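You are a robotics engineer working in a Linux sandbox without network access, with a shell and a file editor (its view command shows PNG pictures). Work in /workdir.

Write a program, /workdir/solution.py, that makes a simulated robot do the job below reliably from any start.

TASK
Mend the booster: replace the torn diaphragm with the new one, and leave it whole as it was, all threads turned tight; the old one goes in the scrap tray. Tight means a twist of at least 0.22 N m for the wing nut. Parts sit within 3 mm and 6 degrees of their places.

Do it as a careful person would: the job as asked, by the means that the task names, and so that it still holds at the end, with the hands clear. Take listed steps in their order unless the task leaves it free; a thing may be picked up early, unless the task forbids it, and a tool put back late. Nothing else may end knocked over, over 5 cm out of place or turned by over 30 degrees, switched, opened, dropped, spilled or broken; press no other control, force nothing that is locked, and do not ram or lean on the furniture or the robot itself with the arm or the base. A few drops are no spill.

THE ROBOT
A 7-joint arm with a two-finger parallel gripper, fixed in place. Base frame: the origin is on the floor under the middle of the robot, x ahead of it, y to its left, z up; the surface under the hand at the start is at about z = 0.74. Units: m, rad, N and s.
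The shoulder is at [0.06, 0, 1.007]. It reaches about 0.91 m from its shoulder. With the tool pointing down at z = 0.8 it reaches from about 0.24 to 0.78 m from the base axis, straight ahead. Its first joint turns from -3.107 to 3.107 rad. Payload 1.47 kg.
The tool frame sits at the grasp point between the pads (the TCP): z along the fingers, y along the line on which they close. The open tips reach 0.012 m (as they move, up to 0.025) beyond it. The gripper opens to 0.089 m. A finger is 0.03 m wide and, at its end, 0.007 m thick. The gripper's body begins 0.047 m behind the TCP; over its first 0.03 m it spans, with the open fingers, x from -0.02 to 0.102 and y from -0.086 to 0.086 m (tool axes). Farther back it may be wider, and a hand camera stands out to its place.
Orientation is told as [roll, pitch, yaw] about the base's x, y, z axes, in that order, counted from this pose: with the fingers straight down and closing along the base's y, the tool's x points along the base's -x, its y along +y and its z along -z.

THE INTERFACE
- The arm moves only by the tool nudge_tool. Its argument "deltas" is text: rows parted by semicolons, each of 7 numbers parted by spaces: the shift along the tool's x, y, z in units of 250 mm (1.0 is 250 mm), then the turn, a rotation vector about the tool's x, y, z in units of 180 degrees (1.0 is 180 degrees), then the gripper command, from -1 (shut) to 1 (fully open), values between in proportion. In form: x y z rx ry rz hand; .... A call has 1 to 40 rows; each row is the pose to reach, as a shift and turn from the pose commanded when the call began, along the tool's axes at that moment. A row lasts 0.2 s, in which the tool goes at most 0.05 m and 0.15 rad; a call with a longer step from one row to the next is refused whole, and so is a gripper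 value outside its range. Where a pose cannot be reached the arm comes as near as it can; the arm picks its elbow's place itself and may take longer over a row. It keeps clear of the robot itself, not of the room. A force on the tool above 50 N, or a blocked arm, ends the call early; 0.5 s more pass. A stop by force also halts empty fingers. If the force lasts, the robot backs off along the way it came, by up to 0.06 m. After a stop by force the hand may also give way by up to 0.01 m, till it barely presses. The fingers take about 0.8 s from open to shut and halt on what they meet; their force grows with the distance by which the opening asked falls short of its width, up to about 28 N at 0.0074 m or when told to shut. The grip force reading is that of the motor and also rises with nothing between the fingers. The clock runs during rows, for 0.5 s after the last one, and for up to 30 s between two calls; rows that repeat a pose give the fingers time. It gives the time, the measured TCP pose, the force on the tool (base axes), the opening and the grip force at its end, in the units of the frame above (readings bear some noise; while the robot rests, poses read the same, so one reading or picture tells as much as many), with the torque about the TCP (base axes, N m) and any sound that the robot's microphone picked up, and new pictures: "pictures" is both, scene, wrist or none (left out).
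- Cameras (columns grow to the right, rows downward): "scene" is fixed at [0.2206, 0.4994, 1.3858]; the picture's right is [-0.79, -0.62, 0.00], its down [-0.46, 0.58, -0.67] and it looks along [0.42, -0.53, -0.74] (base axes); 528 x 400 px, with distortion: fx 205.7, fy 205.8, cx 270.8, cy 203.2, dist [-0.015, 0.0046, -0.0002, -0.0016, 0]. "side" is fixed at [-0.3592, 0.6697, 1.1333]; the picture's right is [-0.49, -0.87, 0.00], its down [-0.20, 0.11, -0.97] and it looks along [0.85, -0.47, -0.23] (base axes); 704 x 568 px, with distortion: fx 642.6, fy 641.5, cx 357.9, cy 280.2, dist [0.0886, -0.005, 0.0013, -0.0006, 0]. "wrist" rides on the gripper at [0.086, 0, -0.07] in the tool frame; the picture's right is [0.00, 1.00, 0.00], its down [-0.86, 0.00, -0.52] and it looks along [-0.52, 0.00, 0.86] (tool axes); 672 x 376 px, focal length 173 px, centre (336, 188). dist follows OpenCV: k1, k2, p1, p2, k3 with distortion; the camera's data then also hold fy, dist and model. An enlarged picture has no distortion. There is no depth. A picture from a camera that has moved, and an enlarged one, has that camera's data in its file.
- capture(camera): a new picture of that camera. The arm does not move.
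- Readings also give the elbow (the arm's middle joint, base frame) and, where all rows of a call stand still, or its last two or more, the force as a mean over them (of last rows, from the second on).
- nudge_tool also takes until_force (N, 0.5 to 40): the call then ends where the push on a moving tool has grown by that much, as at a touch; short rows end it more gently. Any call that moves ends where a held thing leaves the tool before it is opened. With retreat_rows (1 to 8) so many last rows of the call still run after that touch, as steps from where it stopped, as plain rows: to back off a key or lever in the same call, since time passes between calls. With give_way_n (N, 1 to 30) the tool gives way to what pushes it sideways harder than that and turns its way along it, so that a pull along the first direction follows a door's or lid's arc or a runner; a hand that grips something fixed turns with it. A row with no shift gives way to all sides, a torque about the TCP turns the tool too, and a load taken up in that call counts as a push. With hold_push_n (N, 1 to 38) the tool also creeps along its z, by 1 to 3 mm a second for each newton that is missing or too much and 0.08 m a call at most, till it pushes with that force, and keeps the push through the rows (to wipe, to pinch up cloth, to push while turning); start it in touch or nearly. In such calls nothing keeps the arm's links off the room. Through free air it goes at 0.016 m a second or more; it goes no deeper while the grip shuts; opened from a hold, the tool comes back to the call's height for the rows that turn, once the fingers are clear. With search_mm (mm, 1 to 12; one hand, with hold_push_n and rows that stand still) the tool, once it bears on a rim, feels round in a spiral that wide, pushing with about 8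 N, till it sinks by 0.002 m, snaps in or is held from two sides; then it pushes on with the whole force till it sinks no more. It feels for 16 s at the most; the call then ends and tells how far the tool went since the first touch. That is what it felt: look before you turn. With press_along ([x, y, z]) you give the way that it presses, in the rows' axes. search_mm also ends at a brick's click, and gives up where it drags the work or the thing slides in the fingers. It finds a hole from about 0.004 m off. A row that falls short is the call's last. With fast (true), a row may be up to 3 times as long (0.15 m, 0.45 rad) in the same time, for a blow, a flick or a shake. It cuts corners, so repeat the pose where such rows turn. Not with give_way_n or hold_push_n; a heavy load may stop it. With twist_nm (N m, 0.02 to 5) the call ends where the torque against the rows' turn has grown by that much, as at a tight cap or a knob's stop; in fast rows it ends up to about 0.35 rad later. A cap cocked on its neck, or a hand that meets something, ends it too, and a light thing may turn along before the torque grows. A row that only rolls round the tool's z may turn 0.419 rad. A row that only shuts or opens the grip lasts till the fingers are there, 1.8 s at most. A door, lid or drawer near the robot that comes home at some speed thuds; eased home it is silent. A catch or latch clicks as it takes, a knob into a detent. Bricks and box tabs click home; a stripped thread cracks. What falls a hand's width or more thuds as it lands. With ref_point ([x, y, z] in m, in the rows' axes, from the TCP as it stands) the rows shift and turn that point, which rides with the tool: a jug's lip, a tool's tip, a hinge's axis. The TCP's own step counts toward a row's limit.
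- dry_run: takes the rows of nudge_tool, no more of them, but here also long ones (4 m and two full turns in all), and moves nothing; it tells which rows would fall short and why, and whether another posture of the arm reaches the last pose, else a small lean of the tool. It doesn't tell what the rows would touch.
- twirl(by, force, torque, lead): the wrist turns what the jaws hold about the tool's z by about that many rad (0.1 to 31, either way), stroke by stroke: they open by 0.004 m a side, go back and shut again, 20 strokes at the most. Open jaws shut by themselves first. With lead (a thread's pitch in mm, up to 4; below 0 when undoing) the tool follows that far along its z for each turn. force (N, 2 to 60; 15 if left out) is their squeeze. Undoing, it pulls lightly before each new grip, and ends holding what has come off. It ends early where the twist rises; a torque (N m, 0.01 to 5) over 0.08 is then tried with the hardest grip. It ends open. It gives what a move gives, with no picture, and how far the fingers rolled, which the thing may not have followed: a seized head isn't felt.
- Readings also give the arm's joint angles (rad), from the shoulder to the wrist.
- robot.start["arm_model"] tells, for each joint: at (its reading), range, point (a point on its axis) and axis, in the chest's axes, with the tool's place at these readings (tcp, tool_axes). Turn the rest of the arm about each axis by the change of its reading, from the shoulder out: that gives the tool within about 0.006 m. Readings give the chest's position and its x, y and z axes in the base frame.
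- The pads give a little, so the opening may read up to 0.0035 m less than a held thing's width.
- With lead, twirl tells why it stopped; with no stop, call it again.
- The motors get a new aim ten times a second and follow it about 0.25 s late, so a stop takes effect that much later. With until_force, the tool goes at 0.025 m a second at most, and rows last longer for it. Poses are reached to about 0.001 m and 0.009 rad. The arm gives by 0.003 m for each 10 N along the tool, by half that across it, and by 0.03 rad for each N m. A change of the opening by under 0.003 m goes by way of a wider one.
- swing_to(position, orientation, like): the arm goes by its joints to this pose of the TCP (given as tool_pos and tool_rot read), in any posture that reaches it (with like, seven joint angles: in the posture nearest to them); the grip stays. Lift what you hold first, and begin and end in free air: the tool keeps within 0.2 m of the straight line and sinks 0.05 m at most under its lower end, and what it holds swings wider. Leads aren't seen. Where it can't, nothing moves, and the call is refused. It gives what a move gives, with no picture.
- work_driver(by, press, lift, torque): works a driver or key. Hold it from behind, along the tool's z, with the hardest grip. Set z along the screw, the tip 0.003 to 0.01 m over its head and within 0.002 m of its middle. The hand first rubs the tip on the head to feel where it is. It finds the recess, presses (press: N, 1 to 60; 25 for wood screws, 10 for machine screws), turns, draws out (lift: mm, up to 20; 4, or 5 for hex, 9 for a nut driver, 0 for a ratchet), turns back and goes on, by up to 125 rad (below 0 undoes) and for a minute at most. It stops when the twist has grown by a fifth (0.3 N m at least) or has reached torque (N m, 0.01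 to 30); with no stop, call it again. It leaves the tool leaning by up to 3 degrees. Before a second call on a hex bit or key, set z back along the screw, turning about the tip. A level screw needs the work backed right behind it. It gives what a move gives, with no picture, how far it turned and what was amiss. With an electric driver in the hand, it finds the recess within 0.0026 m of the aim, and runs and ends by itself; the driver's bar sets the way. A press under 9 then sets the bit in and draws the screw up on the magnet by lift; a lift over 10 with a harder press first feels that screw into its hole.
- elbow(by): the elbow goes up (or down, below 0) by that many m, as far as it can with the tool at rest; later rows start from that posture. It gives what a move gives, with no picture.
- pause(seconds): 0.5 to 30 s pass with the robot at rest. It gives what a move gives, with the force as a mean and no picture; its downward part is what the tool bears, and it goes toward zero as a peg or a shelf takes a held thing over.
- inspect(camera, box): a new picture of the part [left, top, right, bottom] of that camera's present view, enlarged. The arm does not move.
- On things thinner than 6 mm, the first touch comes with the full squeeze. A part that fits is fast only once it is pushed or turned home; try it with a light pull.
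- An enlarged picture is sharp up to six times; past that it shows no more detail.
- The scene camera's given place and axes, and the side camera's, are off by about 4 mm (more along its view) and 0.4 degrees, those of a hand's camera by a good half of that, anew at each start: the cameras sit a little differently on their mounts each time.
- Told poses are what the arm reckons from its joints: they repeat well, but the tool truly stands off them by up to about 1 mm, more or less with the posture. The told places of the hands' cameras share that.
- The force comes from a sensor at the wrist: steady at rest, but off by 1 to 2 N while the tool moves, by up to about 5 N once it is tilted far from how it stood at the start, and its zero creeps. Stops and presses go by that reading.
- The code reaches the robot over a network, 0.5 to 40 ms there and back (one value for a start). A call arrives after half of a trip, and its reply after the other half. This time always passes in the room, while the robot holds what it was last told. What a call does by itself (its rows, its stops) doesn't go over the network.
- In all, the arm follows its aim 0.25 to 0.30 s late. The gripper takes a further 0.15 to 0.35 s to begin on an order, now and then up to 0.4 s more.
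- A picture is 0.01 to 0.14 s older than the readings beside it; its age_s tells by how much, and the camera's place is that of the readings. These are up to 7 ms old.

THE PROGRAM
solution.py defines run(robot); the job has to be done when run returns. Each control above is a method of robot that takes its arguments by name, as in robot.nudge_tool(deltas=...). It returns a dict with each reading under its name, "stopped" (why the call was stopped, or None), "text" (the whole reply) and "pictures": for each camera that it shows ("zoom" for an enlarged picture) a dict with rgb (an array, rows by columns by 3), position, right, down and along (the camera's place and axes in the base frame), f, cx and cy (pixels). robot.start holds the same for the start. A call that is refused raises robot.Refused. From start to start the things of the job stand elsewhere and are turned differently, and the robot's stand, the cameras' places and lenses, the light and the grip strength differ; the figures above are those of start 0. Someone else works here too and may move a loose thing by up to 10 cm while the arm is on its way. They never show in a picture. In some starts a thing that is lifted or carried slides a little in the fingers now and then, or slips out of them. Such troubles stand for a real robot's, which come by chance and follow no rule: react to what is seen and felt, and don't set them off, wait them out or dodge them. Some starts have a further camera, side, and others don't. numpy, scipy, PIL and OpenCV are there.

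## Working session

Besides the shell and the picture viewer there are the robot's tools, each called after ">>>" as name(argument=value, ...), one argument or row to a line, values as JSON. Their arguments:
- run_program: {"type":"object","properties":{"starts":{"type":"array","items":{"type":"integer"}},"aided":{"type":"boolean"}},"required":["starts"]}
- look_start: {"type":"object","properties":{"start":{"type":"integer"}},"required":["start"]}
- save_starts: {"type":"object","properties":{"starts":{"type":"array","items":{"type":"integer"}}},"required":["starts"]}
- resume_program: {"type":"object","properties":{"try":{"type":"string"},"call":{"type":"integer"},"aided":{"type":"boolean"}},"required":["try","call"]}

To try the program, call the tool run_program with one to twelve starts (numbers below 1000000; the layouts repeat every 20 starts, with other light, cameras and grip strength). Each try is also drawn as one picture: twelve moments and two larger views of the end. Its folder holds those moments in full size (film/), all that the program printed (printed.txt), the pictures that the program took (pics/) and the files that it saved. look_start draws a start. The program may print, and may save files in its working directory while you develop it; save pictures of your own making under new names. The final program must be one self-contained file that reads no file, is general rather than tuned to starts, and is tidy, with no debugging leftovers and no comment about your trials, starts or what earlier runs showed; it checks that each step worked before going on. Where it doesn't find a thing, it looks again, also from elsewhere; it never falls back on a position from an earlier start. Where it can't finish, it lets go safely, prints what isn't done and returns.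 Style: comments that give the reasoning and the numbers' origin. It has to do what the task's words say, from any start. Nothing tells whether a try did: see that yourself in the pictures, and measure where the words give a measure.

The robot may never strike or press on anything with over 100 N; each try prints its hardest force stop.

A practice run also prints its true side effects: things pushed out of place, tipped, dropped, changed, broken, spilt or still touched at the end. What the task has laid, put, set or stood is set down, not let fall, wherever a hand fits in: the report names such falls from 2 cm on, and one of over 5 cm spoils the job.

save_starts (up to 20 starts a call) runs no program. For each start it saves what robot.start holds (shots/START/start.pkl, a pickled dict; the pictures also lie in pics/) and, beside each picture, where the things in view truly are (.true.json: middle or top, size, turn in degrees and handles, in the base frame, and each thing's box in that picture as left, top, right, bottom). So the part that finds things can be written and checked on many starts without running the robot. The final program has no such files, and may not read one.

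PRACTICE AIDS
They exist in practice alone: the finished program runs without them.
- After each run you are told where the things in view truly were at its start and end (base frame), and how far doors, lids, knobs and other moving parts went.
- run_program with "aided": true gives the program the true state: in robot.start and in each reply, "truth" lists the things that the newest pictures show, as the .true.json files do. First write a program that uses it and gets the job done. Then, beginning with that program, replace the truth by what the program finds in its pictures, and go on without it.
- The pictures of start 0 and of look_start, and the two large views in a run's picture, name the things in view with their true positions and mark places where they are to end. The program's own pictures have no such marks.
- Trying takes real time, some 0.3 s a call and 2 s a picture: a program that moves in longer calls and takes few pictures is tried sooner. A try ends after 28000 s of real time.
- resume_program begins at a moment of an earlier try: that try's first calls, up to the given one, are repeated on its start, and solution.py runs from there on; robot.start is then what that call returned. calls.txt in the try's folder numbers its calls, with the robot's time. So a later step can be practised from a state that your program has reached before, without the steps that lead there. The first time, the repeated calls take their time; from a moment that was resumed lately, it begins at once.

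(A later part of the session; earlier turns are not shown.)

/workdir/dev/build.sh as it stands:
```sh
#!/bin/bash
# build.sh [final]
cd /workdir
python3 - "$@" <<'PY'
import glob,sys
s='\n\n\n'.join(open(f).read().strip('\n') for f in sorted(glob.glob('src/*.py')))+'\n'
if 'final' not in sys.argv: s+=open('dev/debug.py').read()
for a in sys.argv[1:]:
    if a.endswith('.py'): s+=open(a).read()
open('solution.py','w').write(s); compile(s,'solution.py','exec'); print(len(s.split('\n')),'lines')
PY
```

>>> resume_program(
  try="051_start107",
  call=536,
  aided=true,
)

```text
start 107: the program ran to its end; ended at 1095 s after 92 calls; force stops 0; side effects: none; picture: runs/053_start107/film.png
truly, at the start (base frame, m): diaphragm middle [0.439, 0.258, 0.749], turned -125.0 degrees; valve plate middle [0.364, 0.364, 0.837], turned -45.0 degrees; pump head middle [0.364, 0.364, 0.86], turned -45.0 degrees; clamp bar middle [0.364, 0.364, 0.881], turned -45.0 degrees; wing nut middle [0.339, 0.39, 0.897], turned -45.0 degrees; wing nut middle [0.39, 0.339, 0.897], turned -45.0 degrees; torn diaphragm middle [0.364, 0.364, 0.821], turned -45.0 degrees; scrap top [0.541, 0.202, 0.744], turned -45.0 degrees; scrap tray middle [0.541, 0.202, 0.752], turned -45.0 degrees
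truly, at the end (base frame, m): diaphragm middle [0.364, 0.365, 0.821], turned 75.0 degrees; valve plate middle [0.365, 0.364, 0.837], turned -45.0 degrees; pump head middle [0.364, 0.365, 0.86], turned -45.0 degrees; clamp bar middle [0.364, 0.364, 0.881], turned -45.0 degrees; wing nut middle [0.339, 0.39, 0.897], turned 54.0 degrees; wing nut middle [0.39, 0.339, 0.897], turned 88.0 degrees; torn diaphragm middle [0.541, 0.203, 0.753], turned 88.0 degrees; scrap top [0.541, 0.202, 0.744], turned -45.0 degrees; leaflet middle [0.597, 0.409, 0.873], turned -43.0 degrees; scrap tray middle [0.541, 0.202, 0.752], turned -45.0 degrees
nut [0.39, 0.339, 0.897] True peak 0.35 0.02 0.01 -0.06 -0.05 -0.11 0.18 0.35 0.33 0.26
nut [0.339, 0.39, 0.897] True peak 0.57 0.02 -0.05 -0.01 -0.05 -0.03 0.39 0.57 0.50 0.52
```

>>> resume_program(
  try="051_start108",
  call=541,
  aided=true,
)

```text
start 108: the program ran to its end; ended at 1116 s after 93 calls; force stops 0; side effects: none; picture: runs/054_start108/film.png
truly, at the start (base frame, m): diaphragm middle [0.452, 0.228, 0.749], turned -46.0 degrees; valve plate middle [0.541, 0.329, 0.837], turned -45.0 degrees; pump head middle [0.541, 0.329, 0.86], turned -45.0 degrees; clamp bar middle [0.541, 0.329, 0.881], turned -45.0 degrees; wing nut middle [0.515, 0.354, 0.897], turned -45.0 degrees; wing nut middle [0.566, 0.303, 0.897], turned -45.0 degrees; torn diaphragm middle [0.541, 0.329, 0.821], turned -45.0 degrees; scrap top [0.718, 0.166, 0.744], turned -45.0 degrees
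truly, at the end (base frame, m): diaphragm middle [0.541, 0.328, 0.821], turned -45.0 degrees; valve plate middle [0.542, 0.329, 0.837], turned -45.0 degrees; pump head middle [0.542, 0.329, 0.86], turned -45.0 degrees; clamp bar middle [0.54, 0.329, 0.881], turned -45.0 degrees; wing nut middle [0.515, 0.354, 0.897], turned 36.0 degrees; wing nut middle [0.566, 0.303, 0.897], turned 68.0 degrees; torn diaphragm middle [0.718, 0.167, 0.753], turned 0.0 degrees; scrap top [0.718, 0.166, 0.744], turned -45.0 degrees; scrap tray middle [0.718, 0.166, 0.752], turned -45.0 degrees; leaflet middle [0.817, 0.484, 0.873], turned -29.0 degrees
nut [0.566, 0.303, 0.897] True peak 0.46 0.03 -0.00 -0.03 -0.09 -0.06 0.22 0.46 0.34 0.27
nut [0.515, 0.354, 0.897] True peak 0.54 0.01 0.03 -0.04 -0.07 -0.01 0.32 0.54 0.52 0.49
```

>>> resume_program(
  try="051_start109",
  call=565,
  aided=true,
)

```text
start 109: the program ran to its end; ended at 1121 s after 92 calls; force stops 0; side effects: none; picture: runs/055_start109/film.png
truly, at the start (base frame, m): diaphragm middle [0.346, 0.274, 0.749], turned 4.0 degrees; valve plate middle [0.435, 0.364, 0.837], turned -45.0 degrees; pump head middle [0.435, 0.364, 0.86], turned -45.0 degrees; clamp bar middle [0.435, 0.364, 0.881], turned -45.0 degrees; wing nut middle [0.409, 0.39, 0.897], turned -45.0 degrees; wing nut middle [0.46, 0.339, 0.897], turned -45.0 degrees; torn diaphragm middle [0.435, 0.364, 0.821], turned -45.0 degrees; scrap top [0.612, 0.202, 0.744], turned -45.0 degrees; scrap tray middle [0.612, 0.202, 0.752], turned -45.0 degrees; leaflet middle [0.683, 0.492, 0.873], turned -65.0 degrees
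truly, at the end (base frame, m): diaphragm middle [0.435, 0.365, 0.821], turned -166.0 degrees; valve plate middle [0.435, 0.365, 0.837], turned -45.0 degrees; pump head middle [0.435, 0.365, 0.86], turned -45.0 degrees; clamp bar middle [0.435, 0.364, 0.881], turned -45.0 degrees; wing nut middle [0.409, 0.39, 0.897], turned 52.0 degrees; wing nut middle [0.46, 0.339, 0.897], turned 79.0 degrees; torn diaphragm middle [0.611, 0.202, 0.753], turned -91.0 degrees; scrap top [0.612, 0.202, 0.744], turned -45.0 degrees; leaflet middle [0.683, 0.492, 0.873], turned -65.0 degrees; scrap tray middle [0.612, 0.202, 0.752], turned -45.0 degrees
nut [0.46, 0.339, 0.897] True peak 0.41 0.02 0.02 -0.02 -0.04 -0.09 0.24 0.37 0.41 0.30
nut [0.409, 0.39, 0.897] True peak 0.60 0.03 -0.04 -0.03 -0.13 0.03 0.36 0.60 0.57 0.52
```

>>> resume_program(
  try="051_start110",
  call=579,
  aided=true,
)

```text
start 110: the program ran to its end; ended at 1157 s after 94 calls; force stops 0; side effects: none; picture: runs/056_start110/film.png
truly, at the start (base frame, m): diaphragm middle [0.471, 0.557, 0.749], turned 54.0 degrees; valve plate middle [0.541, 0.4, 0.837], turned -45.0 degrees; pump head middle [0.541, 0.4, 0.86], turned -45.0 degrees; clamp bar middle [0.541, 0.4, 0.881], turned -45.0 degrees; wing nut middle [0.515, 0.425, 0.897], turned -45.0 degrees; wing nut middle [0.566, 0.374, 0.897], turned -45.0 degrees; torn diaphragm middle [0.541, 0.4, 0.821], turned -45.0 degrees; scrap top [0.718, 0.237, 0.744], turned -45.0 degrees
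truly, at the end (base frame, m): diaphragm middle [0.541, 0.399, 0.821], turned 75.0 degrees; valve plate middle [0.541, 0.399, 0.837], turned -45.0 degrees; pump head middle [0.541, 0.399, 0.86], turned -45.0 degrees; clamp bar middle [0.541, 0.399, 0.881], turned -45.0 degrees; wing nut middle [0.515, 0.425, 0.897], turned 30.0 degrees; wing nut middle [0.566, 0.374, 0.897], turned 82.0 degrees; torn diaphragm middle [0.718, 0.236, 0.753], turned 1.0 degrees; scrap top [0.718, 0.237, 0.744], turned -45.0 degrees; leaflet middle [0.798, 0.481, 0.873], turned -57.0 degrees; scrap tray middle [0.718, 0.237, 0.752], turned -45.0 degrees
nut [0.566, 0.374, 0.897] True peak 0.36 -0.02 -0.01 -0.03 -0.06 -0.06 0.29 0.35 0.36 0.28
nut [0.515, 0.425, 0.897] True peak 0.62 0.03 -0.01 -0.03 -0.08 -0.05 0.27 0.62 0.61 0.57
```

>>> resume_program(
  try="051_start111",
  call=561,
  aided=true,
)

```text
start 111: the program ran to its end; ended at 1133 s after 92 calls; force stops 0; side effects: none; picture: runs/057_start111/film.png
truly, at the start (base frame, m): diaphragm middle [0.243, 0.331, 0.749], turned -17.0 degrees; valve plate middle [0.364, 0.364, 0.837], turned -45.0 degrees; pump head middle [0.364, 0.364, 0.86], turned -45.0 degrees; clamp bar middle [0.364, 0.364, 0.881], turned -45.0 degrees; wing nut middle [0.339, 0.39, 0.897], turned -45.0 degrees; wing nut middle [0.39, 0.339, 0.897], turned -45.0 degrees; torn diaphragm middle [0.364, 0.364, 0.821], turned -45.0 degrees; scrap top [0.541, 0.202, 0.744], turned -45.0 degrees
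truly, at the end (base frame, m): diaphragm middle [0.364, 0.364, 0.821], turned -45.0 degrees; valve plate middle [0.364, 0.365, 0.837], turned -45.0 degrees; pump head middle [0.364, 0.365, 0.86], turned -45.0 degrees; clamp bar middle [0.364, 0.365, 0.881], turned -45.0 degrees; wing nut middle [0.339, 0.39, 0.897], turned 54.0 degrees; wing nut middle [0.39, 0.339, 0.897], turned 82.0 degrees; torn diaphragm middle [0.539, 0.202, 0.753], turned 90.0 degrees; scrap top [0.541, 0.202, 0.744], turned -45.0 degrees; leaflet middle [0.53, 0.491, 0.873], turned -48.0 degrees; scrap tray middle [0.541, 0.202, 0.752], turned -45.0 degrees
nut [0.39, 0.339, 0.897] True peak 0.41 0.00 -0.04 -0.01 -0.07 -0.07 0.21 0.41 0.36 0.29
nut [0.339, 0.39, 0.897] True peak 0.56 0.04 0.04 -0.01 -0.11 -0.07 0.27 0.56 0.53 0.49
```

>>> resume_program(
  try="051_start112",
  call=576,
  aided=true,
)

```text
start 112: the program ran to its end; ended at 1148 s after 92 calls; force stops 0; side effects: none; picture: runs/058_start112/film.png
truly, at the start (base frame, m): diaphragm middle [0.405, 0.365, 0.749], turned -54.0 degrees; valve plate middle [0.541, 0.4, 0.837], turned -45.0 degrees; pump head middle [0.541, 0.4, 0.86], turned -45.0 degrees; clamp bar middle [0.541, 0.4, 0.881], turned -45.0 degrees; wing nut middle [0.515, 0.425, 0.897], turned -45.0 degrees; wing nut middle [0.566, 0.374, 0.897], turned -45.0 degrees; torn diaphragm middle [0.541, 0.4, 0.821], turned -45.0 degrees; scrap top [0.718, 0.237, 0.744], turned -45.0 degrees
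truly, at the end (base frame, m): diaphragm middle [0.541, 0.4, 0.821], turned -46.0 degrees; valve plate middle [0.541, 0.4, 0.837], turned -45.0 degrees; pump head middle [0.541, 0.4, 0.86], turned -45.0 degrees; clamp bar middle [0.541, 0.4, 0.881], turned -45.0 degrees; wing nut middle [0.515, 0.425, 0.897], turned 25.0 degrees; wing nut middle [0.566, 0.374, 0.897], turned 78.0 degrees; torn diaphragm middle [0.717, 0.238, 0.753], turned 0.0 degrees; scrap top [0.718, 0.237, 0.744], turned -45.0 degrees; leaflet middle [0.746, 0.596, 0.873], turned -35.0 degrees; scrap tray middle [0.718, 0.237, 0.752], turned -45.0 degrees
nut [0.566, 0.374, 0.897] True peak 0.32 0.01 -0.03 -0.03 -0.05 -0.07 0.25 0.32 0.32 0.32
nut [0.515, 0.425, 0.897] True peak 0.64 -0.00 -0.01 -0.06 -0.05 -0.06 0.34 0.64 0.63 0.58
```

>>> resume_program(
  try="051_start113",
  call=567,
  aided=true,
)

```text
start 113: the program ran to its end; ended at 1123 s after 92 calls; force stops 0; side effects: none; picture: runs/059_start113/film.png
truly, at the start (base frame, m): diaphragm middle [0.677, -0.102, 0.749], turned -157.0 degrees; valve plate middle [0.665, 0.0, 0.837], turned -90.0 degrees; pump head middle [0.665, 0.0, 0.86], turned -90.0 degrees; clamp bar middle [0.665, 0.0, 0.881], turned -90.0 degrees; wing nut middle [0.665, 0.036, 0.897], turned -90.0 degrees; wing nut middle [0.665, -0.036, 0.897], turned -90.0 degrees; torn diaphragm middle [0.665, 0.0, 0.821], turned -90.0 degrees; scrap top [0.675, -0.24, 0.744], turned -90.0 degrees
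truly, at the end (base frame, m): diaphragm middle [0.666, 0.0, 0.821], turned 29.0 degrees; valve plate middle [0.666, 0.0, 0.837], turned -90.0 degrees; pump head middle [0.665, -0.001, 0.86], turned -90.0 degrees; clamp bar middle [0.665, 0.0, 0.881], turned -90.0 degrees; wing nut middle [0.665, 0.036, 0.897], turned 6.0 degrees; wing nut middle [0.665, -0.036, 0.897], turned 33.0 degrees; torn diaphragm middle [0.675, -0.24, 0.753], turned 135.0 degrees; scrap top [0.675, -0.24, 0.744], turned -90.0 degrees; leaflet middle [0.852, 0.073, 0.873], turned -92.0 degrees; scrap tray middle [0.675, -0.24, 0.752], turned -90.0 degrees
nut [0.665, -0.036, 0.897] True peak 0.34 0.03 -0.00 -0.04 -0.04 -0.03 0.33 0.33 0.34 0.33
nut [0.665, 0.036, 0.897] True peak 0.57 0.01 -0.03 -0.02 -0.05 -0.08 0.27 0.57 0.53 0.47
```

```bash
cd /workdir && dev/build.sh final && md5sum solution.py dev/final_v7.py runs/051_start113/solution.py && tail -22 solution.py
```

```text
1901 lines
3d77a2fab7d62d04a95f6e9772052e43  solution.py
3d77a2fab7d62d04a95f6e9772052e43  dev/final_v7.py
3d77a2fab7d62d04a95f6e9772052e43  runs/051_start113/solution.py
                + [("stand clear", self.stand_clear)])


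def run(robot):
    job = Job(robot)
    todo = job.steps()
    while todo and job.setbacks < 6:
        name, action = todo[0]
        try:
            if job.setbacks:
                job.let_go()
            action()
            todo, job.setbacks = todo[1:], 0
        except (Trouble, robot.Refused) as why:
            print("Could not %s: %s" % (name, why))
            job.setbacks += 1
    if todo:
        with contextlib.suppress(Trouble, robot.Refused):
            job.let_go()
        print("Not done: " + "; ".join(name for name, _ in todo))
    else:
        print("The booster is mended.")
```

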